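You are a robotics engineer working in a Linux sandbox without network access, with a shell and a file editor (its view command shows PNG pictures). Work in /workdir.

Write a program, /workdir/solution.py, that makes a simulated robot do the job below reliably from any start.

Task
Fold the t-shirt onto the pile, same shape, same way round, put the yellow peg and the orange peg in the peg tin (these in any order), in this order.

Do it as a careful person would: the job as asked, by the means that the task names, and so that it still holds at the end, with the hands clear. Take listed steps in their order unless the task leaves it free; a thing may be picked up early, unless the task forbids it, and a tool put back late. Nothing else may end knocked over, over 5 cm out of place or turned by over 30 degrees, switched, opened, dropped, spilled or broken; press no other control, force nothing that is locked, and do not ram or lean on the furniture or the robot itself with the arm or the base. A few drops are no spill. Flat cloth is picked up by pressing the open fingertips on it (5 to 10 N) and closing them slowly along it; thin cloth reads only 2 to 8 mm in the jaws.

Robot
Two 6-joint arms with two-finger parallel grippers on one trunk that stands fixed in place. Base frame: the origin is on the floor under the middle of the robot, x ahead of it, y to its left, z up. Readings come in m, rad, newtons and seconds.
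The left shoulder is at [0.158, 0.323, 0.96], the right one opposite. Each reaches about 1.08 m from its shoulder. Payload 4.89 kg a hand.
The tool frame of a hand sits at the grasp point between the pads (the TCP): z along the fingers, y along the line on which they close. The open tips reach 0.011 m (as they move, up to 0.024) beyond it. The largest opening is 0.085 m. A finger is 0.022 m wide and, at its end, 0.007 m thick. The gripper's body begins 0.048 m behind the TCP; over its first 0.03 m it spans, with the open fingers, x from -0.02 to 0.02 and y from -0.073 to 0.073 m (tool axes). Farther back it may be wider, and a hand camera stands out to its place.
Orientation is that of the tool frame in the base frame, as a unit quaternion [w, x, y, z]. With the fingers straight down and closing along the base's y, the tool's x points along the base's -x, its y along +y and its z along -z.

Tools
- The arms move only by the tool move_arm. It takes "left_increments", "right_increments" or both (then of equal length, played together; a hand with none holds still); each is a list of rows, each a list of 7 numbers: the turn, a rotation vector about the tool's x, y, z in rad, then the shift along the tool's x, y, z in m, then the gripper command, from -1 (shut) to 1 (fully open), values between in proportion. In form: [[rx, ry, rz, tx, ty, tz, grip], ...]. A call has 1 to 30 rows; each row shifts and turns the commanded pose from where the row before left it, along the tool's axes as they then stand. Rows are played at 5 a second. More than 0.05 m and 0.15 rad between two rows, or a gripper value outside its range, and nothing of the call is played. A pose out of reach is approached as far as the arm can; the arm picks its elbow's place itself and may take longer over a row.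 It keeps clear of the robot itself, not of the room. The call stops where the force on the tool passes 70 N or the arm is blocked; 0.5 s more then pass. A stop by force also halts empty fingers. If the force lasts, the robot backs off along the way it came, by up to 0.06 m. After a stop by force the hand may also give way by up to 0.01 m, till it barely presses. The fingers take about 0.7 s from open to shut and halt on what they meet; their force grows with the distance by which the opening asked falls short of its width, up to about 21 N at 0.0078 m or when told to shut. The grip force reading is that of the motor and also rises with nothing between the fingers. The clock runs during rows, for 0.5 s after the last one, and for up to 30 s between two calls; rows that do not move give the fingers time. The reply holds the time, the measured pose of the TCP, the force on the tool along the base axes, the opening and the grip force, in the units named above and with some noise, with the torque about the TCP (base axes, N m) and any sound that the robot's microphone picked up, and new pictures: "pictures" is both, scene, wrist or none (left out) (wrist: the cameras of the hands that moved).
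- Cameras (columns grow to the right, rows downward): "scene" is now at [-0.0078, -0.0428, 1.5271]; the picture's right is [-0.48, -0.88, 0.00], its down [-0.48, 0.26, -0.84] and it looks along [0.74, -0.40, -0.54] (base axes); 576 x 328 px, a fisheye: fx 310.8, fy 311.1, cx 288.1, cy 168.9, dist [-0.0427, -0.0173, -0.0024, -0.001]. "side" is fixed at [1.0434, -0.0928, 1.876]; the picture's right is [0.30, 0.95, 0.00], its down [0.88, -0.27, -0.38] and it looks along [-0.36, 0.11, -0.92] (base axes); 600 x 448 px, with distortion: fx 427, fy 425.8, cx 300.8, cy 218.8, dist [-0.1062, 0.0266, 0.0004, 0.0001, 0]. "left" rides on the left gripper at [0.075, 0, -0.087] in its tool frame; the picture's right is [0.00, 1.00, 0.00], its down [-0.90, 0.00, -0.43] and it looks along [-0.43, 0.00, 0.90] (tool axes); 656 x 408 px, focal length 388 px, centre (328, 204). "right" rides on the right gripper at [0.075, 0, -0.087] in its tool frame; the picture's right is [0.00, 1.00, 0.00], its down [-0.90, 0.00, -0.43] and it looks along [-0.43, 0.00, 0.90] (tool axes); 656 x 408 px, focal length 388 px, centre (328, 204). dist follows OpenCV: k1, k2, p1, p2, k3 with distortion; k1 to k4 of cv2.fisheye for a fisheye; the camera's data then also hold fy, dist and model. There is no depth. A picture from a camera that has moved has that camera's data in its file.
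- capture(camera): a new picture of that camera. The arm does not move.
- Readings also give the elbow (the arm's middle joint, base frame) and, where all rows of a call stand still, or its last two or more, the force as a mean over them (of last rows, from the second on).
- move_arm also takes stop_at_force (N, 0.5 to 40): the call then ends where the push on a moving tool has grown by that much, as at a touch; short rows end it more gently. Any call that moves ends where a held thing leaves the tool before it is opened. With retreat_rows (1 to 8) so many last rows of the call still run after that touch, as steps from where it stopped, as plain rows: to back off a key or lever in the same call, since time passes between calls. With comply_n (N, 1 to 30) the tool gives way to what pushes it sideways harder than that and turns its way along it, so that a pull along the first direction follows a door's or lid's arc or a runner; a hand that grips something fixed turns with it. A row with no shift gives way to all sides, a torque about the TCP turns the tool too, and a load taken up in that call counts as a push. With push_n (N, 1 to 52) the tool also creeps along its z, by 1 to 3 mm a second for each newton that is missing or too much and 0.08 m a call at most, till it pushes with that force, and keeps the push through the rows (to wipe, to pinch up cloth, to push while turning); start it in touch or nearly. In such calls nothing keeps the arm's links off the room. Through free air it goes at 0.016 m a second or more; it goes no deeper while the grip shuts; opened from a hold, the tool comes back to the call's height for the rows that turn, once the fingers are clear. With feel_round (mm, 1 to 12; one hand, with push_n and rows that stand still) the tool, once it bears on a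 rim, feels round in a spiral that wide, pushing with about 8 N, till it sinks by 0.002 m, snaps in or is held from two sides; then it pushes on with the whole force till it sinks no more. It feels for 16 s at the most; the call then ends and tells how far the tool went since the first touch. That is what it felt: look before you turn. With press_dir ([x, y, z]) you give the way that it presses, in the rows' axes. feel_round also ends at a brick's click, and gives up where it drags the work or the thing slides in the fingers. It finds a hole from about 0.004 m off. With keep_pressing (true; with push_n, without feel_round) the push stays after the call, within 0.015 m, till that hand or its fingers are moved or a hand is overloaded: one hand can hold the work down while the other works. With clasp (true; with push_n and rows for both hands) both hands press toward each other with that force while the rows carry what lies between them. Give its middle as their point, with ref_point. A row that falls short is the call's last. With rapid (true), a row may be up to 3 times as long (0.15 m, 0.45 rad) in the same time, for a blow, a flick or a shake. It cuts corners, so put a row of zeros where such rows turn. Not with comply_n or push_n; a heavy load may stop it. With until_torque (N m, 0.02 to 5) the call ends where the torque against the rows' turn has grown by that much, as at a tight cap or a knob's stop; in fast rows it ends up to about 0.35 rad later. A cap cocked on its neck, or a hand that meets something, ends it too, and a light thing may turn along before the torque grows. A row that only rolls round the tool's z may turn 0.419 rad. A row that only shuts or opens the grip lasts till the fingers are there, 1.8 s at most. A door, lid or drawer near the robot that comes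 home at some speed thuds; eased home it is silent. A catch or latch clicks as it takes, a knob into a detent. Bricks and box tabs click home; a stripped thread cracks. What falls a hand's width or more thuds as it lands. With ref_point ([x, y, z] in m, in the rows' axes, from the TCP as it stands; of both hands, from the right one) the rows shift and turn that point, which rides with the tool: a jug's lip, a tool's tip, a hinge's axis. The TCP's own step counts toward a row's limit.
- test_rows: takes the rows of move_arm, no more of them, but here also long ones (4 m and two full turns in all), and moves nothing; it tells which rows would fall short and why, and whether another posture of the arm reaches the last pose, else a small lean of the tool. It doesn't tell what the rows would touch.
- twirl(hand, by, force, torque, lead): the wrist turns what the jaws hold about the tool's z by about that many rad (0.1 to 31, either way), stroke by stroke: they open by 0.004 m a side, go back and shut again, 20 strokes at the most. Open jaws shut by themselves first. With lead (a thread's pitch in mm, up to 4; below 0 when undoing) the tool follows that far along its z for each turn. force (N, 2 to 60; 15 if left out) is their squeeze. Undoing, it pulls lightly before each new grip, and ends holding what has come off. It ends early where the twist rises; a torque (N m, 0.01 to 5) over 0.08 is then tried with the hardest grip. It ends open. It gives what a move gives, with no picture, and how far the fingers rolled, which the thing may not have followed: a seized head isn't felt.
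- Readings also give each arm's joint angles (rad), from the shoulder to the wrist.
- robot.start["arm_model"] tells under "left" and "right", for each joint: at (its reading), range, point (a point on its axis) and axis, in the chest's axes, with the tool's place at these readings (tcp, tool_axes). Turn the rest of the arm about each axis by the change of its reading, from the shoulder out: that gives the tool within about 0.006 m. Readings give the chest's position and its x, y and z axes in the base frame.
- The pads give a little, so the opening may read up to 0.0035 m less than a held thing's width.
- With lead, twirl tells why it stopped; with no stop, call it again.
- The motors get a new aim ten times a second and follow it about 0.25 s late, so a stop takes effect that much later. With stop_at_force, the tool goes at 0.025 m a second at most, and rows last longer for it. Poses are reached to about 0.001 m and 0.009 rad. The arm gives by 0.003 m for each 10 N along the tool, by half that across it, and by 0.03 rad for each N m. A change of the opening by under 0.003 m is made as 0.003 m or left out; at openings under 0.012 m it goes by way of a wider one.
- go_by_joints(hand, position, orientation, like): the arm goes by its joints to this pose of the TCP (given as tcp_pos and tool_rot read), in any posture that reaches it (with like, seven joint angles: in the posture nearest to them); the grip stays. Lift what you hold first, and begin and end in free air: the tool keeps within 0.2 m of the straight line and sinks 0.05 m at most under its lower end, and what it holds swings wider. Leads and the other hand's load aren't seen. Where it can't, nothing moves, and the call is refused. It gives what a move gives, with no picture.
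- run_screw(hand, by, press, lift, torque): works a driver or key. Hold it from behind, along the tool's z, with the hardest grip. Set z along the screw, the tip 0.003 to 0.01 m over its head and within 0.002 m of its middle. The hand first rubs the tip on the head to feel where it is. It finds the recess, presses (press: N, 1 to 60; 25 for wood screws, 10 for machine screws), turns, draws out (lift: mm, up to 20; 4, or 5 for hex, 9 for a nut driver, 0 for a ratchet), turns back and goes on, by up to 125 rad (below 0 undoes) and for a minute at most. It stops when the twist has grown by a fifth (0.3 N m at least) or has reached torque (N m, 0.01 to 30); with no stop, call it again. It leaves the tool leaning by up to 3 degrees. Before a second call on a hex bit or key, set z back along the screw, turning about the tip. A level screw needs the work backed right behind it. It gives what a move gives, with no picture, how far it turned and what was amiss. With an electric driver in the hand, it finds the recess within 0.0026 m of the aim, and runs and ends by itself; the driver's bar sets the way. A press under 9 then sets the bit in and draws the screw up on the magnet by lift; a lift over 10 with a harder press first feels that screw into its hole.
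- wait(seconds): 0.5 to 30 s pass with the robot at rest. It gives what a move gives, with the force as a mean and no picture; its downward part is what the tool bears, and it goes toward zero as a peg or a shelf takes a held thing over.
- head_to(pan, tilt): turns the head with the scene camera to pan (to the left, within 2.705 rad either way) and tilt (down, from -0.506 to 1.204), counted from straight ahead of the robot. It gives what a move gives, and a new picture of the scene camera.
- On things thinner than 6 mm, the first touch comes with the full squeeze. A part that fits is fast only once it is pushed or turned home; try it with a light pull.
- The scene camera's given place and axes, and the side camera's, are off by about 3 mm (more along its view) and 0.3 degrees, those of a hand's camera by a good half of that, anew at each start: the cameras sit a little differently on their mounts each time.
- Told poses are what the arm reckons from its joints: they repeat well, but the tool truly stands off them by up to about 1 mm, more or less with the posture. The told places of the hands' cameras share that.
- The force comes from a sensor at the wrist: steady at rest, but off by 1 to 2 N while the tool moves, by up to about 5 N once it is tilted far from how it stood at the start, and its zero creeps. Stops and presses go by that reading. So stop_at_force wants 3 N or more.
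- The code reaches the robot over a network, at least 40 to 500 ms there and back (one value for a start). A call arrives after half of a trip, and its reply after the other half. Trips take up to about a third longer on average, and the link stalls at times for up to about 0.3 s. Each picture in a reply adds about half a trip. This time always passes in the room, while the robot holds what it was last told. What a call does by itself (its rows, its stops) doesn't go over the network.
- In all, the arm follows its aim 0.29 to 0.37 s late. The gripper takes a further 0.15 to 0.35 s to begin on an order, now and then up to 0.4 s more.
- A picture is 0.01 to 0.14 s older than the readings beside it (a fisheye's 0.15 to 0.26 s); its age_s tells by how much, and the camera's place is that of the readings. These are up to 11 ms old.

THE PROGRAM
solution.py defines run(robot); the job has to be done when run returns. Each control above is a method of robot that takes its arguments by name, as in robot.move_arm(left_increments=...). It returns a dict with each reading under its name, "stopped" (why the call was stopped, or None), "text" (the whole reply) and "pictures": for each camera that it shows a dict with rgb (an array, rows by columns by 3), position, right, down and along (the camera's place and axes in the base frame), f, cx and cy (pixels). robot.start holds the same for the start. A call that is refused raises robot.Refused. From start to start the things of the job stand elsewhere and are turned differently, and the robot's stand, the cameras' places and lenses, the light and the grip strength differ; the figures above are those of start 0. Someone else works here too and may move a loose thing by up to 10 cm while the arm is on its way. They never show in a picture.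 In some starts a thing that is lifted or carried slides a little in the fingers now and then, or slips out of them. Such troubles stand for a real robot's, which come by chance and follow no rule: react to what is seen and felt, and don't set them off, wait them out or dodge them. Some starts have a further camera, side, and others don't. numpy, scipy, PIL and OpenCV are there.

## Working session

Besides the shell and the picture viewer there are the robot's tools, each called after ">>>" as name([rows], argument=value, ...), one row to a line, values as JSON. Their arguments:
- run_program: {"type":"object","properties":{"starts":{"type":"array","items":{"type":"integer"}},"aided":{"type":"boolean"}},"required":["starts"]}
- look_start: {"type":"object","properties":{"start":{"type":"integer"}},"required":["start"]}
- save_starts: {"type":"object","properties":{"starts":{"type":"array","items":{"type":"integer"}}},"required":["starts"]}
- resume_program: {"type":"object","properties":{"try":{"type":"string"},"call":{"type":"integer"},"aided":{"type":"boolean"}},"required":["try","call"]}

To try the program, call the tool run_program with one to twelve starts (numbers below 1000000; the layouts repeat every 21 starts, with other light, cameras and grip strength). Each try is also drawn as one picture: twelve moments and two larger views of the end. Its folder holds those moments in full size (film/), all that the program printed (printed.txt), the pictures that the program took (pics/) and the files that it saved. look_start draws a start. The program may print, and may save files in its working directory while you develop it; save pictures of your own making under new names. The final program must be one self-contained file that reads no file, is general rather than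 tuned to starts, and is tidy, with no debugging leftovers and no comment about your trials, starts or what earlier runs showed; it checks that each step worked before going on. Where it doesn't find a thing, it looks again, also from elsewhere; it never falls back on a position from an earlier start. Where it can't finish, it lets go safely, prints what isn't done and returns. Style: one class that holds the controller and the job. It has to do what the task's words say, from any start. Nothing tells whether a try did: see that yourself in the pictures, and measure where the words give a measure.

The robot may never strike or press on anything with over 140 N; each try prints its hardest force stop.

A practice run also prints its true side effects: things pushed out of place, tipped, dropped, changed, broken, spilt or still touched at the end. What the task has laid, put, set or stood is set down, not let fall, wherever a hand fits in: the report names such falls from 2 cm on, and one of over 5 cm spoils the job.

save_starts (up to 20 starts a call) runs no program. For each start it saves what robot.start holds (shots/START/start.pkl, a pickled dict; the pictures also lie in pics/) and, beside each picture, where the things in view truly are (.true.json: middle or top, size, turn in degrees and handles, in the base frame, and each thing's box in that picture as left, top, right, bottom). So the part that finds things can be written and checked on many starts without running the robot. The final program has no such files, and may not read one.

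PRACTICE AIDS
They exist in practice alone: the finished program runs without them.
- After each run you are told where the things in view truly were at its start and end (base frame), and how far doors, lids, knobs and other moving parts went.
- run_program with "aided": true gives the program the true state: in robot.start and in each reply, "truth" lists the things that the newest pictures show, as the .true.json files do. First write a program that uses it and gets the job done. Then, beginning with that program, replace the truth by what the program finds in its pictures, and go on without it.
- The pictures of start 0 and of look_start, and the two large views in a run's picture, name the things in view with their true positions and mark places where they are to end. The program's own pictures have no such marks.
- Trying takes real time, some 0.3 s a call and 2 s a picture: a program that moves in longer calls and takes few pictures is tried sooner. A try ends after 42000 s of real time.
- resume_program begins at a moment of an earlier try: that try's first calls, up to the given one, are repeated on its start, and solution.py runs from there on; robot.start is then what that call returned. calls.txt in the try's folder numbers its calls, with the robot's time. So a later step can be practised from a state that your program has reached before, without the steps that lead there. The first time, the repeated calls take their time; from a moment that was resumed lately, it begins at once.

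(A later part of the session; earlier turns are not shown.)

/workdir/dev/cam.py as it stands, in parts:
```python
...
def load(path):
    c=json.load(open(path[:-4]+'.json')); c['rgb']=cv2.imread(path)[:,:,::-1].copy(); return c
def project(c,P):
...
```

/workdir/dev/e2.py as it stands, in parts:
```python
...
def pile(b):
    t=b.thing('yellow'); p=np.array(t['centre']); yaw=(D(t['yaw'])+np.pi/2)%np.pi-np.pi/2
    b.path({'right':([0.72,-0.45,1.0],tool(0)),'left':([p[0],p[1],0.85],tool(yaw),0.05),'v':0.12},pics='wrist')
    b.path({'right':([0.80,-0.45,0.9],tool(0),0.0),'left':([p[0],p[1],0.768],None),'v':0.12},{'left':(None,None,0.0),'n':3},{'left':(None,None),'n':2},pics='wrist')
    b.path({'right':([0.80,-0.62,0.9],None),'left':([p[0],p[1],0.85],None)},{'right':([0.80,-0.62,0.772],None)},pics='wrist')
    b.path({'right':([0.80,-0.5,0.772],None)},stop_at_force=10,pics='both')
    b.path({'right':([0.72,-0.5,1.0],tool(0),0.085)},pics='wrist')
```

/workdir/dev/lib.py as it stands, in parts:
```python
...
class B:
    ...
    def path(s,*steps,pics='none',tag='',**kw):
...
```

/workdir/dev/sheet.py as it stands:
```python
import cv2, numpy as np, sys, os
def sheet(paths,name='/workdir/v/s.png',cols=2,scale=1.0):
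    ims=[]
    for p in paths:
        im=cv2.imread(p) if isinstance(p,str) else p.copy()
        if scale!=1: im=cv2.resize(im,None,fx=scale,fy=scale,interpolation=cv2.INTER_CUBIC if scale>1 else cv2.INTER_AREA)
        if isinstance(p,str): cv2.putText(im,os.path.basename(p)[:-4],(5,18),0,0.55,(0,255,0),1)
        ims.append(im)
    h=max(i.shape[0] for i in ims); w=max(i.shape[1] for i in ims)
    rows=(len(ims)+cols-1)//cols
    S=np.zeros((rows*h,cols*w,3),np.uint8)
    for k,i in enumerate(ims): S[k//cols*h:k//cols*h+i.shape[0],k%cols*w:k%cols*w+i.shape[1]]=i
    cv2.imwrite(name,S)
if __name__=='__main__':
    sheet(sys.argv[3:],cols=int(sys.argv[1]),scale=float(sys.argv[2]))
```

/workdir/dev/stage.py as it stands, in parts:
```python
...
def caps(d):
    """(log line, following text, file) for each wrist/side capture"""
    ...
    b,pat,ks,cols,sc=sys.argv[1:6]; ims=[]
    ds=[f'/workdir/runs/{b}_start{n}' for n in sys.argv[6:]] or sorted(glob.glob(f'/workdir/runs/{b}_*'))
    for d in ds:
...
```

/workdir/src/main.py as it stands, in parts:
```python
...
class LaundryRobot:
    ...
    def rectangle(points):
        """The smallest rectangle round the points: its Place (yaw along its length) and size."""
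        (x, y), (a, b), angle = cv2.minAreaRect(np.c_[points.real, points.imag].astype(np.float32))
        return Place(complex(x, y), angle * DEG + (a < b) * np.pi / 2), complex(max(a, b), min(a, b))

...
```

View /workdir/v/s.png

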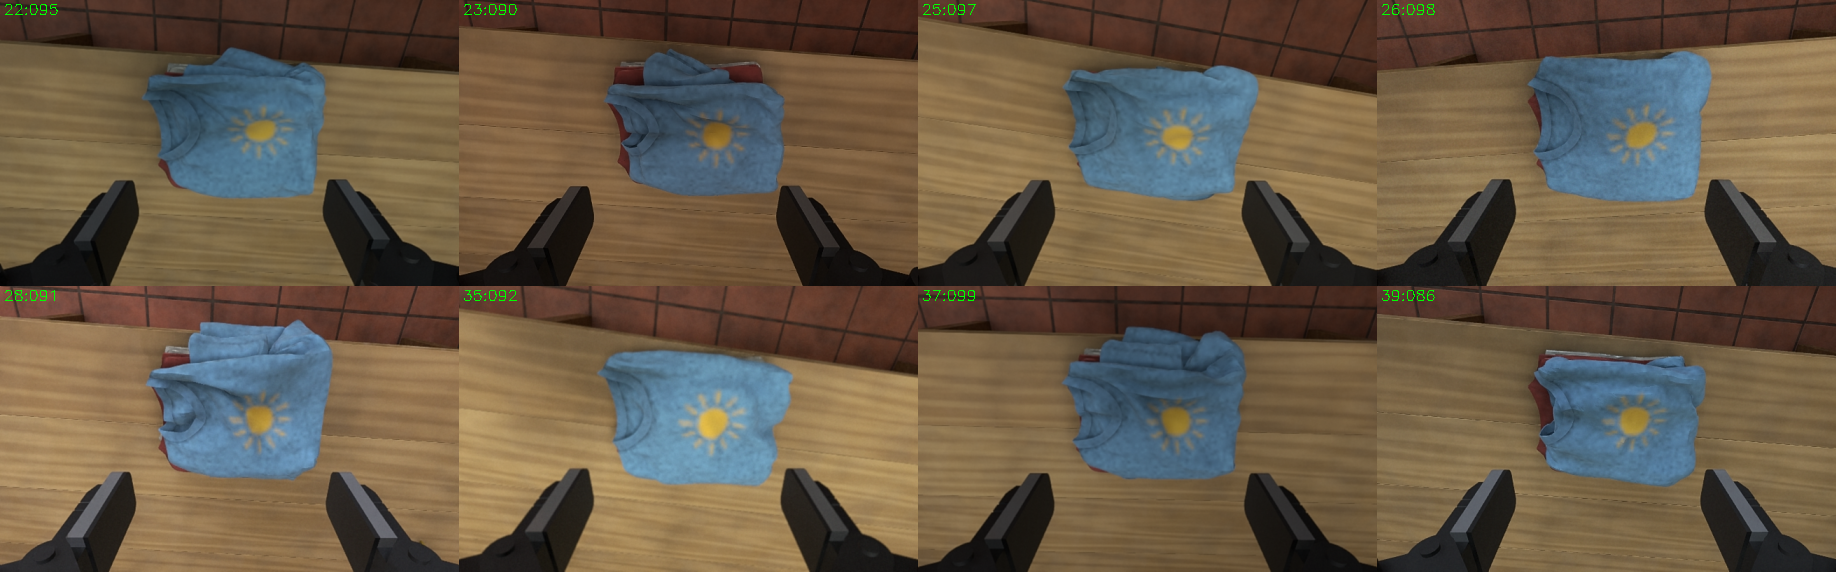

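View /workdir/runs/010_start26/film.png

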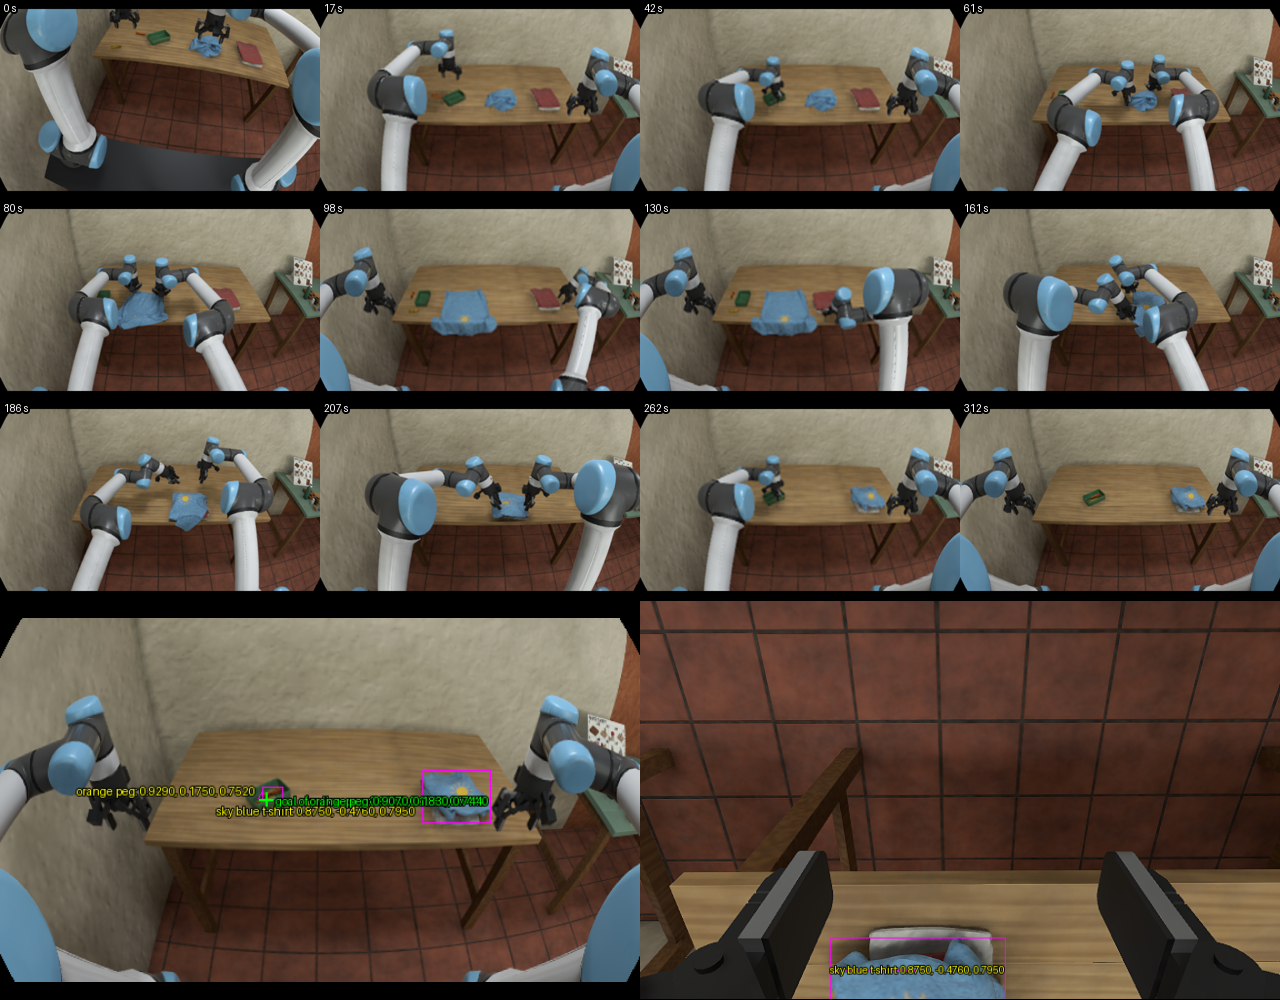

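```bash
cd /workdir; for n in 22 23 25 26 28 29 34 35 37 39; do echo "== $n"; grep -E "pinch<(tuck|halve|straighten)|move_arm tuck<|move_arm halve" runs/010_start$n/printed.txt | sed -E 's/^\[([0-9]+) [^]]*\] move_arm /\1 /' | cut -c1-190; done; grep -E "pinch<(tuck|halve)|move_arm tuck<" runs/009_start0/printed.txt | cut -c1-200
```

```text
== 22
42 pinch<straighten_shirt<straighten_shirt 17 R l: 0.257+0.117j z0.003 F[0.  0.9 6.4] o0.0041 r: 0.225-0.075j z0.003 F[-0.6 -1.1  5.5] o0.0032
63 pinch<halve_onto_pile<halve_onto_pile 16 R l: 0.107+0.151j z0.003 F[ 0.6 -0.1  7. ] o0.0027 r: 0.102-0.090j z0.002 F[-0.5 -0.1  4.1] o0.0032
64 halve_onto_pile<halve_onto_pile<fold_shirt 23  l: -0.021-0.388j z0.306 F[-1.   0.7 -0.1] o0.0024 r: 0.221-0.369j z0.306 F[ 0.5  0.4 -0.2] o0.0027
65 halve_onto_pile<halve_onto_pile<fold_shirt 9  l: -0.038-0.190j z0.060 F[0.  0.4 0.3] o0.0024 r: 0.206-0.171j z0.061 F[ 0.3 -0.4 -0.4] o0.0027
70 pinch<tuck<tuck 17 R l: 0.171-0.206j z0.050 F[ 1.2 -0.1  9.7] o0.0032 r: 0.180-0.347j z0.045 F[-1.7  0.4  9.4] o0.0041
71 tuck<tuck<tuck_sides 12  l: 0.198-0.203j z0.060 F[-2.1 -0.1  0. ] o0.0032 r: 0.209-0.344j z0.060 F[-0.6  0.7 -0.4] o0.0035
76 pinch<tuck<tuck 17 R l: 0.044-0.216j z0.050 F[ 0.4  0.3 11.5] o0.0027 r: 0.056-0.356j z0.045 F[0.8 0.9 9.3] o0.0032
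77 tuck<tuck<tuck_sides 12  l: 0.023-0.217j z0.060 F[0.1 0.8 1.1] o0.0027 r: 0.034-0.358j z0.060 F[0.1 0.7 0.2] o0.0032
== 23
42 pinch<straighten_shirt<straighten_shirt 17 R l: 0.278+0.136j z0.003 F[0.6 1.4 5.2] o0.0041 r: 0.240-0.070j z0.002 F[-1.3 -1.7  6.1] o0.0032
59 pinch<halve_onto_pile<halve_onto_pile 16 R l: 0.104+0.158j z0.003 F[-1.8  0.3  7. ] o0.0032 r: 0.112-0.094j z0.002 F[-0.5 -0.7  4.2] o0.0032
60 halve_onto_pile<halve_onto_pile<fold_shirt 23  l: -0.001-0.377j z0.307 F[-0.2  0.4 -0.3] o0.0032 r: 0.252-0.357j z0.305 F[ 0.  -0.5 -0.6] o0.0032
61 halve_onto_pile<halve_onto_pile<fold_shirt 9  l: -0.018-0.180j z0.062 F[ 0.  -0.6  0.4] o0.0032 r: 0.236-0.158j z0.061 F[ 0.  -0.5  0.2] o0.0032
66 pinch<tuck<tuck 17 R l: 0.182-0.195j z0.050 F[1.1 0.3 7.4] o0.0083 r: 0.193-0.336j z0.045 F[-0.1 -0.7  5.7] o0.0032
67 tuck<tuck<tuck_sides 11  l: 0.195-0.194j z0.062 F[-1.2 -0.1  0.8] o0.0044 r: 0.205-0.334j z0.060 F[-0.7 -0.3 -0.1] o0.0032
72 pinch<tuck<tuck 17 R l: 0.062-0.205j z0.050 F[-1.   0.3  7.8] o0.0027 r: 0.072-0.345j z0.044 F[-0.1 -1.   6.1] o0.0032
73 tuck<tuck<tuck_sides 12  l: 0.044-0.206j z0.062 F[ 0.2 -0.3  1.1] o0.0027 r: 0.054-0.346j z0.060 F[ 0.2 -0.1 -0.1] o0.0032
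== 25
42 pinch<straighten_shirt<straighten_shirt 18 R l: 0.269+0.186j z0.003 F[-0.4 -0.5  4.8] o0.0028 r: 0.213-0.006j z0.005 F[-0.7 -1.4  4. ] o0.0037
63 pinch<halve_onto_pile<halve_onto_pile 16 R l: 0.103+0.234j z0.003 F[-0.4 -0.1  4.9] o0.0065 r: 0.112-0.011j z0.003 F[-1.3  1.1  4.4] o0.0037
64 halve_onto_pile<halve_onto_pile<fold_shirt 26  l: -0.032-0.309j z0.306 F[ 0.1 -1.   0.3] o0.0031 r: 0.213-0.272j z0.306 F[0.2 1.1 0.4] o0.0037
65 halve_onto_pile<halve_onto_pile<fold_shirt 9  l: -0.061-0.114j z0.061 F[ 1.1 -1.5  1. ] o0.0031 r: 0.183-0.075j z0.061 F[ 0.9 -0.4  0.9] o0.0037
70 pinch<tuck<tuck 17 R l: 0.140-0.115j z0.050 F[ 0.7 -1.5  7.6] o0.0031 r: 0.163-0.253j z0.045 F[-0.4  0.1  6.8] o0.0031
71 tuck<tuck<tuck_sides 13  l: 0.177-0.107j z0.061 F[-0.3 -1.7  0.9] o0.0031 r: 0.201-0.247j z0.061 F[-0.7  0.5  0.2] o0.0031
76 pinch<tuck<tuck 17 R l: 0.028-0.133j z0.050 F[-0.4 -2.2  7.9] o0.0037 r: 0.053-0.270j z0.045 F[0.1 0.7 6.4] o0.0031
77 tuck<tuck<tuck_sides 12  l: 0.004-0.136j z0.061 F[ 1.9 -1.5  1.3] o0.0037 r: 0.027-0.275j z0.061 F[0.2 1.  0.3] o0.0031
== 26
35 pinch<straighten_shirt<straighten_shirt 18 R l: 0.281+0.196j z0.003 F[-0.9  1.1  4.1] o0.0032 r: 0.216+0.001j z0.003 F[0.  0.  5.6] o0.0063
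64 pinch<halve_onto_pile<halve_onto_pile 16 R l: 0.102+0.234j z0.002 F[-0.3 -0.3  6.3] o0.0036 r: 0.120-0.021j z0.002 F[-0.5  0.   4.3] o0.0036
65 halve_onto_pile<halve_onto_pile<fold_shirt 23  l: -0.044-0.268j z0.306 F[0.4 0.6 0.2] o0.0036 r: 0.208-0.285j z0.304 F[0.5 0.7 0.5] o0.0036
66 halve_onto_pile<halve_onto_pile<fold_shirt 9  l: -0.034-0.071j z0.060 F[1.2 0.  1.2] o0.0036 r: 0.220-0.088j z0.060 F[1.5 0.6 0. ] o0.0032
71 pinch<tuck<tuck 17 R l: 0.176-0.114j z0.051 F[ 0.6  0.2 10.9] o0.0071 r: 0.165-0.257j z0.045 F[-1.   0.6  5.9] o0.0032
72 tuck<tuck<tuck_sides 13  l: 0.226-0.117j z0.060 F[0.  1.7 0.7] o0.0023 r: 0.215-0.261j z0.060 F[-0.1  0.7  0.4] o0.0032
77 pinch<tuck<tuck 17 R l: 0.062-0.108j z0.049 F[ 1.4  0.1 11. ] o0.008 r: 0.050-0.250j z0.045 F[0.9 1.  6.3] o0.0032
78 tuck<tuck<tuck_sides 12  l: 0.027-0.105j z0.060 F[2.2 0.7 1.6] o0.0036 r: 0.016-0.248j z0.061 F[0.7 0.5 0.7] o0.0032
== 28
35 pinch<straighten_shirt<straighten_shirt 17 R l: 0.300+0.134j z0.005 F[ 0.5 -0.2  5.6] o0.004 r: 0.235-0.082j z0.002 F[ 0.4 -0.1  5.6] o0.0036
60 pinch<halve_onto_pile<halve_onto_pile 16 R l: 0.087+0.184j z0.003 F[0.7 0.3 5.9] o0.0036 r: 0.117-0.086j z0.002 F[0.4 1.2 7.4] o0.0036
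61 halve_onto_pile<halve_onto_pile<fold_shirt 23  l: -0.026-0.346j z0.307 F[ 0.4  1.5 -0.1] o0.0032 r: 0.244-0.328j z0.304 F[-0.1  0.1 -0.3] o0.0036
62 halve_onto_pile<halve_onto_pile<fold_shirt 9  l: -0.041-0.150j z0.062 F[-0.4  0.3 -0.6] o0.0032 r: 0.232-0.132j z0.058 F[-1.6  0.3  1.2] o0.0036
67 pinch<tuck<tuck 17 R l: 0.161-0.167j z0.051 F[-4.1  0.5  9.7] o0.0036 r: 0.175-0.310j z0.044 F[0.4 0.2 7.6] o0.0029
68 tuck<tuck<tuck_sides 12  l: 0.183-0.165j z0.061 F[-2.   0.7  0.6] o0.0036 r: 0.194-0.308j z0.059 F[-0.6  0.5  0. ] o0.0025
73 pinch<tuck<tuck 17 R l: 0.046-0.175j z0.051 F[-0.2  0.9 10.9] o0.0055 r: 0.057-0.318j z0.044 F[-2.5  0.2 11.1] o0.0032
74 tuck<tuck<tuck_sides 11  l: 0.031-0.175j z0.060 F[-0.1  1.1  0.3] o0.0021 r: 0.043-0.318j z0.059 F[ 0.3  0.3 -0.3] o0.0032
== 29
35 pinch<straighten_shirt<straighten_shirt 17 R l: 0.280+0.130j z0.004 F[0.9 2.1 5.1] o0.004 r: 0.218-0.036j z0.003 F[ 0.7 -1.2  2.9] o0.0058
52 pinch<halve_onto_pile<halve_onto_pile 16 R l: 0.103+0.179j z0.003 F[-0.5  0.9  6.1] o0.0076 r: 0.121-0.069j z0.003 F[-0.4  0.1  4.3] o0.0036
53 halve_onto_pile<halve_onto_pile<fold_shirt 23  l: -0.015-0.329j z0.303 F[ 0.4  1.6 -1.2] o0.0036 r: 0.231-0.332j z0.304 F[-0.1  0.7 -0.3] o0.0032
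54 halve_onto_pile<halve_onto_pile<fold_shirt 9  l: -0.016-0.131j z0.059 F[ 0.5  0.6 -1.2] o0.0032 r: 0.231-0.132j z0.059 F[-0.4 -0.2  0.2] o0.0032
59 pinch<tuck<tuck 17 R l: 0.176-0.162j z0.050 F[-1.3 -0.7 10. ] o0.0083 r: 0.173-0.306j z0.046 F[-2.8  0.7 12.3] o0.004
60 tuck<tuck<tuck_sides 13  l: 0.132-0.162j z0.147 F[ 0.6  1.1 -1.6] o0.0 r: 0.114-0.306j z0.187 F[-0.2  0.8 -0.2] o0.0036
== 34
42 pinch<straighten_shirt<straighten_shirt 18 R l: 0.276+0.223j z0.006 F[-0.1  0.8  7. ] o0.0048 r: 0.224+0.065j z0.009 F[-0.4 -0.1  1.1] o0.0033
67 pinch<halve_onto_pile<halve_onto_pile 17 R l: 0.076+0.283j z0.004 F[-0.3 -0.2  8. ] o0.0087 r: 0.067+0.056j z0.003 F[ 0.1 -0.2  1.8] o0.0033
68 halve_onto_pile<halve_onto_pile<fold_shirt 23  l: -0.021-0.214j z0.307 F[ 0.  -0.8  0.5] o0.0045 r: 0.211-0.215j z0.307 F[-0.8  0.2 -0.3] o0.0027
69 halve_onto_pile<halve_onto_pile<fold_shirt 9  l: -0.022-0.174j z0.199 F[ 0.9 -0.7  0.1] o0.0045 r: 0.210-0.178j z0.204 F[-0.5  0.4  0.1] o0.0027
74 pinch<tuck<tuck 17 R l: 0.168-0.047j z0.047 F[ 1.5 -0.9  1.6] o0.0 r: 0.168-0.188j z0.048 F[-0.6 -0.4  3.6] o0.0072
[75 166.1|2998] capture snap<pinch<tuck left 
[76 166.1|3005] capture snap<pinch<tuck right 
[77 166.1|3012] capture snap<pinch<tuck side 
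== 35
35 pinch<straighten_shirt<straighten_shirt 17 R l: 0.275+0.115j z0.003 F[-0.6  1.7  4.9] o0.0023 r: 0.227-0.081j z0.003 F[-0.5 -0.9  6.2] o0.004
60 pinch<halve_onto_pile<halve_onto_pile 16 R l: 0.095+0.147j z0.003 F[-1.1  0.2  6.5] o0.0027 r: 0.108-0.105j z0.003 F[-1.   0.2  8.6] o0.0057
61 halve_onto_pile<halve_onto_pile<fold_shirt 23  l: -0.023-0.396j z0.306 F[-0.5 -1.   1.1] o0.0027 r: 0.230-0.359j z0.306 F[-0.2  0.4 -0.1] o0.0032
62 halve_onto_pile<halve_onto_pile<fold_shirt 9  l: -0.051-0.201j z0.061 F[-0.4 -2.4  2.6] o0.0027 r: 0.202-0.163j z0.061 F[-0.2 -0.5  1.2] o0.0032
67 pinch<tuck<tuck 17 R l: 0.155-0.203j z0.050 F[-2.8 -3.3 10.9] o0.0036 r: 0.176-0.342j z0.046 F[ 0.3 -0.1  5.6] o0.0023
68 tuck<tuck<tuck_sides 12  l: 0.189-0.197j z0.061 F[-1.4 -2.4  3.1] o0.0036 r: 0.208-0.337j z0.061 F[-0.4 -0.2  0.1] o0.0023
73 pinch<tuck<tuck 17 R l: 0.033-0.220j z0.050 F[-0.8 -2.9 11.7] o0.0084 r: 0.052-0.359j z0.045 F[-0.3  0.5  7.7] o0.0032
74 tuck<tuck<tuck_sides 12  l: 0.015-0.222j z0.061 F[-0.3 -2.9  3.2] o0.0036 r: 0.034-0.362j z0.061 F[-0.1 -0.5  0.8] o0.0032
== 37
49 pinch<straighten_shirt<straighten_shirt 17 R l: 0.291+0.124j z0.004 F[1.  1.7 5.2] o0.0032 r: 0.213-0.070j z0.003 F[-0.3 -0.9  4. ] o0.0044
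66 pinch<halve_onto_pile<halve_onto_pile 16 R l: 0.099+0.182j z0.003 F[-0.7  0.3  6.7] o0.0036 r: 0.117-0.076j z0.003 F[ 0.6 -0.2  2.5] o0.0036
67 halve_onto_pile<halve_onto_pile<fold_shirt 23  l: -0.021-0.338j z0.306 F[-0.4  0.1  0. ] o0.0036 r: 0.236-0.331j z0.308 F[ 0.1  0.3 -0.4] o0.0032
68 halve_onto_pile<halve_onto_pile<fold_shirt 9  l: -0.027-0.139j z0.061 F[-0.6  0.2 -0.1] o0.0032 r: 0.230-0.133j z0.063 F[ 0.5 -0.8  1.2] o0.0032
73 pinch<tuck<tuck 17 R l: 0.170-0.166j z0.050 F[-2.3 -0.7  8.6] o0.0028 r: 0.173-0.308j z0.046 F[-0.2 -0.7  2.6] o0.0032
74 tuck<tuck<tuck_sides 12  l: 0.189-0.165j z0.061 F[-1.8  0.1  0.8] o0.0028 r: 0.192-0.307j z0.063 F[-0.4 -0.1 -0.4] o0.0032
79 pinch<tuck<tuck 17 R l: 0.052-0.169j z0.051 F[0.1 0.2 7. ] o0.0024 r: 0.055-0.312j z0.045 F[-0.5 -0.2  4.4] o0.0036
80 tuck<tuck<tuck_sides 11  l: 0.037-0.169j z0.062 F[ 0.1 -0.1  0.1] o0.002 r: 0.040-0.312j z0.063 F[ 0.4  0.  -0.1] o0.0036
== 39
35 pinch<straighten_shirt<straighten_shirt 17 R l: 0.277+0.120j z0.002 F[-1.1  0.6  3.8] o0.004 r: 0.230-0.073j z0.003 F[-0.8 -1.1  6.3] o0.0065
56 pinch<halve_onto_pile<halve_onto_pile 16 R l: 0.098+0.153j z0.002 F[ 0.9 -0.1  6.7] o0.0036 r: 0.116-0.102j z0.002 F[-1.1 -0.4  7.6] o0.0079
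57 halve_onto_pile<halve_onto_pile<fold_shirt 23  l: -0.018-0.384j z0.305 F[-0.8  0.7 -1.2] o0.0032 r: 0.234-0.360j z0.306 F[0.  0.2 0.4] o0.0036
58 halve_onto_pile<halve_onto_pile<fold_shirt 9  l: -0.037-0.186j z0.060 F[-0.3 -0.9 -0.3] o0.0032 r: 0.217-0.162j z0.060 F[-0.3  0.4  0.8] o0.0032
63 pinch<tuck<tuck 17 R l: 0.175-0.198j z0.049 F[-0.7  1.1  5.8] o0.0032 r: 0.185-0.340j z0.046 F[-0.7 -1.4  9. ] o0.0065
64 tuck<tuck<tuck_sides 12  l: 0.202-0.195j z0.061 F[-2.1 -0.4 -0.8] o0.0032 r: 0.212-0.337j z0.061 F[-0.5  0.1  0.1] o0.0036
69 pinch<tuck<tuck 17 R l: 0.047-0.211j z0.050 F[0.5 0.5 6.6] o0.0079 r: 0.058-0.352j z0.046 F[ 1.  -0.5  9.2] o0.0049
70 tuck<tuck<tuck_sides 12  l: 0.027-0.212j z0.061 F[ 0.  -0.1  0.5] o0.0036 r: 0.037-0.353j z0.060 F[0.5 0.3 0.6] o0.0049
[52 121.4|1334] move_arm pinch<halve_onto_pile<halve_onto_pile 17 R l: 0.126+0.232j z0.003 F[ 0.7 -0.8  5.6] o0.0079 r: 0.026-0.016j z0.004 F[-0.4 -0.4  0.8] o0.004
[59 147.3|1899] move_arm pinch<tuck<tuck 17 R l: 0.194-0.122j z0.051 F[ 0.2 -0.2  6.2] o0.0032 r: 0.191-0.261j z0.046 F[-1.4 -0.2 10. ] o0.0043
[60 150.4|1965] move_arm tuck<tuck<fold_shirt 10  l: 0.189-0.121j z0.061 F[ 0.3 -0.2  0. ] o0.0024 r: 0.186-0.261j z0.061 F[-1.   0.4  0.5] o0.0043
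[65 161.8|2145] move_arm pinch<tuck<tuck 17 R l: 0.057-0.122j z0.049 F[-1.7  0.3  5.2] o0.0029 r: 0.057-0.261j z0.046 F[ 0.6  0.4 10.5] o0.0048
[66 164.7|2231] move_arm tuck<tuck<fold_shirt 10  l: 0.061-0.122j z0.061 F[ 0.4 -0.6  0.1] o0.0029 r: 0.060-0.261j z0.061 F[0.3 0.3 1.2] o0.0043
```

```bash
cd /workdir; cat dev/top.py; ls dev; cat dev/k1.py; cat dev/kvar.py
```

```text
import sys; sys.path.insert(0,'/workdir/dev')
from cam import *; from sheet import sheet
def top(path,x0,x1,y0,y1,res=0.0008,z=0.742):
    c=load(path); im=ortho(c,x0,x1,y0,y1,res,z)
    px=lambda x,y:(int((y1-y)/res),int((x1-x)/res))
    xs=np.arange(np.ceil(x0/0.05)*0.05,x1,0.05); ys=np.arange(np.ceil(y0/0.05)*0.05,y1,0.05)
    for x in xs:
        cv2.putText(im,f'{x:.2f}',px(x,y1),0,0.35,(255,255,255),1)
        for y in ys: cv2.drawMarker(im,px(x,y),(255,255,255),0,5)
    for y in ys: cv2.putText(im,f'{y:.2f}',px(x0+0.003,y+0.012),0,0.35,(255,255,255),1)
    return im
if __name__=='__main__':
    a=[float(x) for x in sys.argv[1:6]]
    sheet([top(p,*a) for p in sys.argv[6:]],cols=2 if len(sys.argv)>7 else 1)
build.sh
cam.py
cloth.py
d1.py
e1.py
e2.py
e3.py
e4.py
e5.py
fake.py
grid.py
h.py
jit.py
k1.py
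kvar.py
lib.py
log.py
many.sh
r1.py
r2.py
r3.py
sheet.py
simrobot.py
stage.py
t1.py
t2.py
t3.py
t4.py
top.py
vtest.py
vtest2.py
w1.py
w2.py
world.py
import sys,os; sys.path.insert(0,'/workdir/dev')
from world import *; from main import *; import main
kw=eval('dict('+sys.argv[2]+')'); MAT={k:kw.pop(k) for k in list(kw) if k in('ell','mu','mut','h','drag','fric','quad','seam','ks','kc','L')}; O=kw.get
MAT.setdefault('mut',0.8)
r=World(14,-90,**MAT); r.heap=None; r.o={k:[5+0j,0] for k in r.o}
exec(open('/workdir/dev/kvar.py').read())
L=T(r); L.origin=0.6+0j; L.table_ends=(-0.7,0.7); L.read_aims(); L.pile=Place(0.11-0.28j,-np.pi/2); L.shirt_line=0.04; L.pile_height=0.042; r.pile=[0.71,-0.28,-np.pi/2]
pre=O('pre',0.0); f=f'/tmp/m_{MAT}_{pre}_{O("mv","")}.pkl'; r.cloth=True
if not os.path.exists(f):
    r.edge=0; r.c.flat((0.6+0.29-0.43,0.04),np.pi,1); r.run(0.2); L.waist=lambda:({h:0.09+0.04j+0.128j*g for h,g in SIDE.items()},-pre-(PINCH_LINE-0.004-HALF_WIDTH))
    mv=L.move
    def m2(*st,**o):
        x=mv(*st,**o)
        if L.aim['left'].height>0.2: r.edge=0.6
        return x
    L.move=m2; L.halve_onto_pile(); del L.move; L.rest(); r.run(0.5); r.save(f)
r.load(f); L.readings.update(r.rep()); L.read_aims()
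def show(tag,*kinds):
    x=r.c.x[:,:3]; a,b=x[:,0]-0.71,-(x[:,1]+0.28); hem=b<-0.04; col=b>0.03
    print(tag,f'hem end {a[hem].min():.3f} {a[hem].max():.3f} collar end {a[col].min():.3f} {a[col].max():.3f} len {b.min():.3f} {b.max():.3f} z {x[:,2].min()-0.782:.3f} {x[hem,2].max()-0.782:.3f} {x[col,2].max()-0.782:.3f} neck {x[r.c.find(0,0,-1),0]-0.71:.3f}')
    for k in kinds: r.shot(tag,k,c=(0.71,-0.28,0.8),size=0.36,n=300)
L.show=show
if O('showm'): show('M','top','side')
L.folds(); r.run(0.5); show('K','top','below','side')
cv2.imwrite(f'/workdir/v/{sys.argv[1]}.png',np.hstack(r.shots))
class T(LaundryRobot):
    def folds(s):
        s.tuck(1,O('p1',0.068),O('e1',0.063)); s.show('K1','top'); s.tuck(-1,O('p2',0.068),O('e2',0.063))
```

```bash
cd /workdir; ls runs/010_start29/pics | tail -12; python dev/sheet.py 3 1.0 $(ls runs/010_start29/pics/*.png | tail -6)
```

```text
067_right.json
067_right.png
068_scene.json
068_scene.png
069_scene.json
069_scene.png
070_left.json
070_left.png
071_right.json
071_right.png
072_side.json
072_side.png
```

View /workdir/v/s.png

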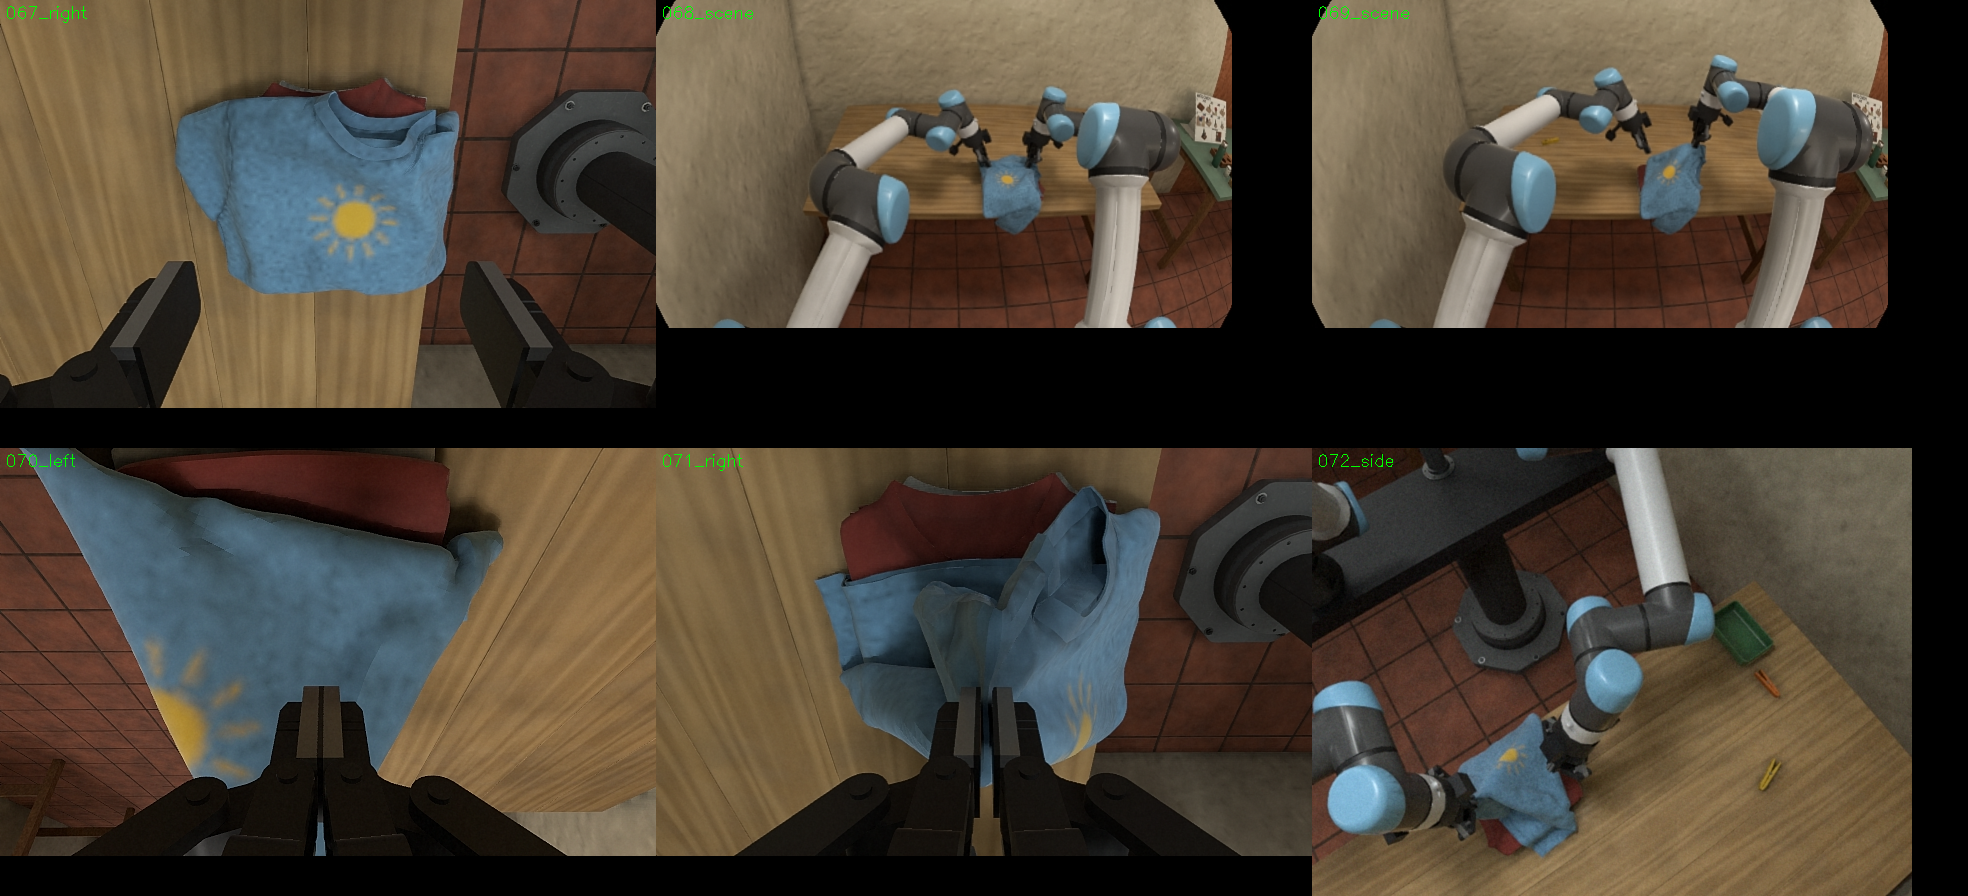

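```bash
cd /workdir; cat dev/cam.py; cat > dev/pv.py <<'E'
"""pv.py batch pattern indices cols res z [starts]: ortho views in the pile's frame (collar up) of matching captures"""
import sys,re,glob; sys.path.insert(0,'/workdir/dev')
from cam import *; from sheet import sheet; from stage import caps
import json
def frames(d):
    """for each capture line: pile place in base frame as last seen"""
    L=open(d+'/printed.txt').read().split('\n'); out={}; pile=None
    for l in L:
        m=re.search(r'>> table \((\S+)\) (\S+)',l)
        if m: org,inw=complex(m[1]),np.exp(1j*np.radians(float(m[2])))
        m=re.search(r'>> (?:see )?pile (\S+j) (\S+)',l)
        if m: pile=(org+complex(m[1])*inw,np.exp(1j*np.radians(float(m[2])))*inw)
        if ' capture ' in l or 'move_arm' in l: out[l]=pile
    return out
def view(path,pile,res,z,half=0.19):
    c=load(path); t=np.arange(half,-half,-res); g=pile[0]+(t[:,None]+1j*t[None,:])*pile[1]
    P=np.dstack([g.real,g.imag,np.full(g.shape,z)]); uv=project(c,P.reshape(-1,3)).reshape(*g.shape,2).astype(np.float32)
    im=cv2.remap(cv2.imread(path),uv[...,0],uv[...,1],cv2.INTER_CUBIC); im=cv2.convertScaleAbs(im,alpha=1.25)
    px=lambda a,b:(int((half-b)/res),int((half-a)/res))
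    for a in np.arange(-0.15,0.151,0.05):
        for b in np.arange(-0.15,0.151,0.05): cv2.drawMarker(im,px(a,b),(255,255,255),0,4)
    cv2.rectangle(im,px(0.1145,0.0945),px(-0.1145,-0.0945),(0,255,0),1); return im
if __name__=='__main__':
    b,pat,ks,cols,res,z=sys.argv[1:7]; ims=[]
    ds=[f'/workdir/runs/{b}_start{n}' for n in sys.argv[7:]] or sorted(glob.glob(f'/workdir/runs/{b}_*'))
    for d in ds:
        F=frames(d); c=[x for x in caps(d) if re.search(pat,x[0])]
        for k in map(int,ks.split(',')):
            if -len(c)<=k<len(c):
                im=view(c[k][2],F[c[k][0]],float(res),0.74+float(z)); cv2.putText(im,d.split('start')[-1]+':'+c[k][2].split('/')[-1][:3],(3,14),0,0.5,(0,255,0),1); ims.append(im)
    sheet(ims,cols=int(cols))
E
grep -n "def " dev/cam.py
```

```text
import numpy as np, cv2, json
def load(path):
    c=json.load(open(path[:-4]+'.json')); c['rgb']=cv2.imread(path)[:,:,::-1].copy(); return c
def project(c,P):
    A=np.array([c['right'],c['down'],c['along']],float); q=(np.asarray(P,float)-np.array(c['position']))@A.T
    z=np.maximum(q[...,2],1e-6); x=q[...,0]/z; y=q[...,1]/z
    m=c.get('model')
    if m=='fisheye':
        k=c['dist']; r=np.hypot(x,y)+1e-12; t=np.minimum(np.arctan(r),1.3); s=t*(1+k[0]*t**2+k[1]*t**4+k[2]*t**6+k[3]*t**8)/r; x=x*s;y=y*s
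    elif m=='radial':
        k=c['dist']; r2=x*x+y*y; s=1+k[0]*r2+k[1]*r2*r2; x,y=x*s+2*k[2]*x*y+k[3]*(r2+2*x*x),y*s+k[2]*(r2+2*y*y)+2*k[3]*x*y
    return np.stack([c['f']*x+c['cx'],c.get('fy',c['f'])*y+c['cy']],-1)
def ray(c,uv):
    uv=np.asarray(uv,float).reshape(-1,1,2); K=np.array([[c['f'],0,c['cx']],[0,c.get('fy',c['f']),c['cy']],[0,0,1]])
    m=c.get('model')
    if m=='fisheye': n=cv2.fisheye.undistortPoints(uv,K,np.array(c['dist'],float))
    elif m=='radial': n=cv2.undistortPoints(uv,K,np.array(c['dist'],float))
    else: n=cv2.undistortPoints(uv,K,None)
    n=n.reshape(-1,2); d=np.c_[n,np.ones(len(n))]@np.array([c['right'],c['down'],c['along']],float)
    return d/np.linalg.norm(d,axis=1,keepdims=True)
def onplane(c,uv,z):
    d=ray(c,uv); p=np.array(c['position']); return p+d*((z-p[2])/d[:,2])[:,None]
def ortho(c,x0,x1,y0,y1,res,z=0.74):
    xs=np.arange(x1,x0,-res); ys=np.arange(y1,y0,-res)
    P=np.stack([*np.meshgrid(xs,ys,indexing='ij'),np.full((len(xs),len(ys)),z)],-1)
    uv=project(c,P).astype(np.float32)
    return cv2.remap(np.ascontiguousarray(c['rgb'][:,:,::-1]),uv[...,0],uv[...,1],cv2.INTER_LINEAR)
2:def load(path):
4:def project(c,P):
13:def ray(c,uv):
21:def onplane(c,uv,z):
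23:def ortho(c,x0,x1,y0,y1,res,z=0.74):
```

```bash
cd /workdir; python dev/pv.py 010 print_offset 0 5 0.001 0.055 22 23 25 26 28 29 35 37 39; cp v/s.png v/a.png; python - <<'E'
import sys; sys.path.insert(0,'dev')
from pv import *
d='/workdir/runs/010_start29'; F=frames(d); p=list(F.values())[-1]
a=cv2.imread('v/a.png'); im=view(d+'/pics/071_right.png',p,0.001,0.785); h,w=im.shape[:2]; a[-h:,-w:]=im; cv2.imwrite('v/s.png',a)
E
```

```text
(no output)
```

View /workdir/v/s.png

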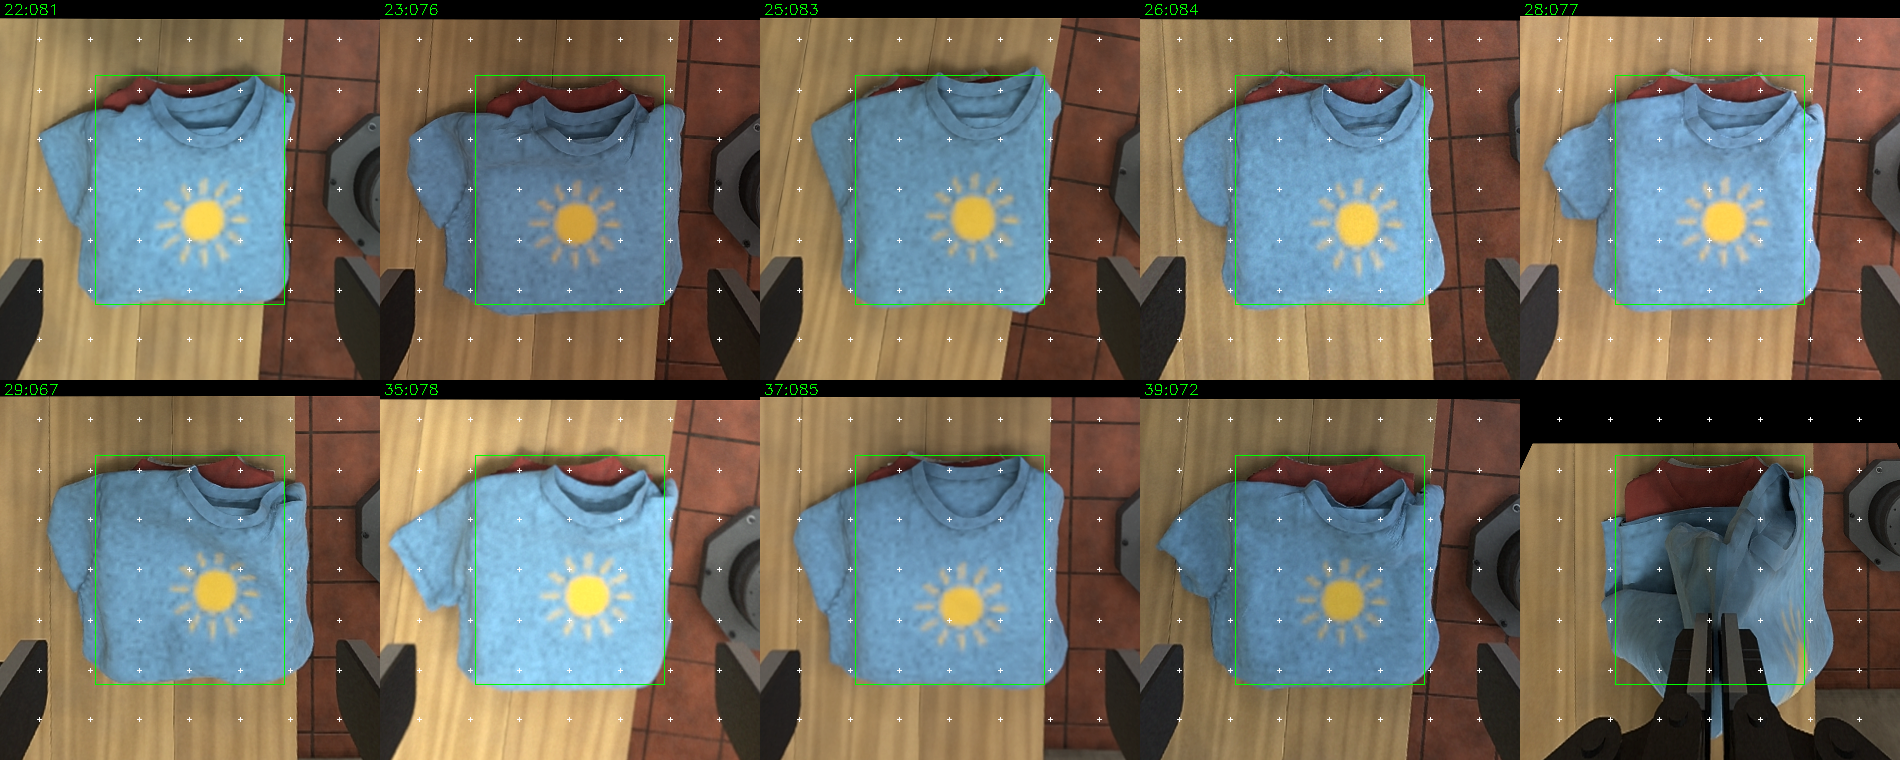

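```bash
cd /workdir; python dev/pv.py 010 print_offset 1,2 6 0.0012 0.06 22 23 25 26 28 35 37 39
```

```text
(no output)
```

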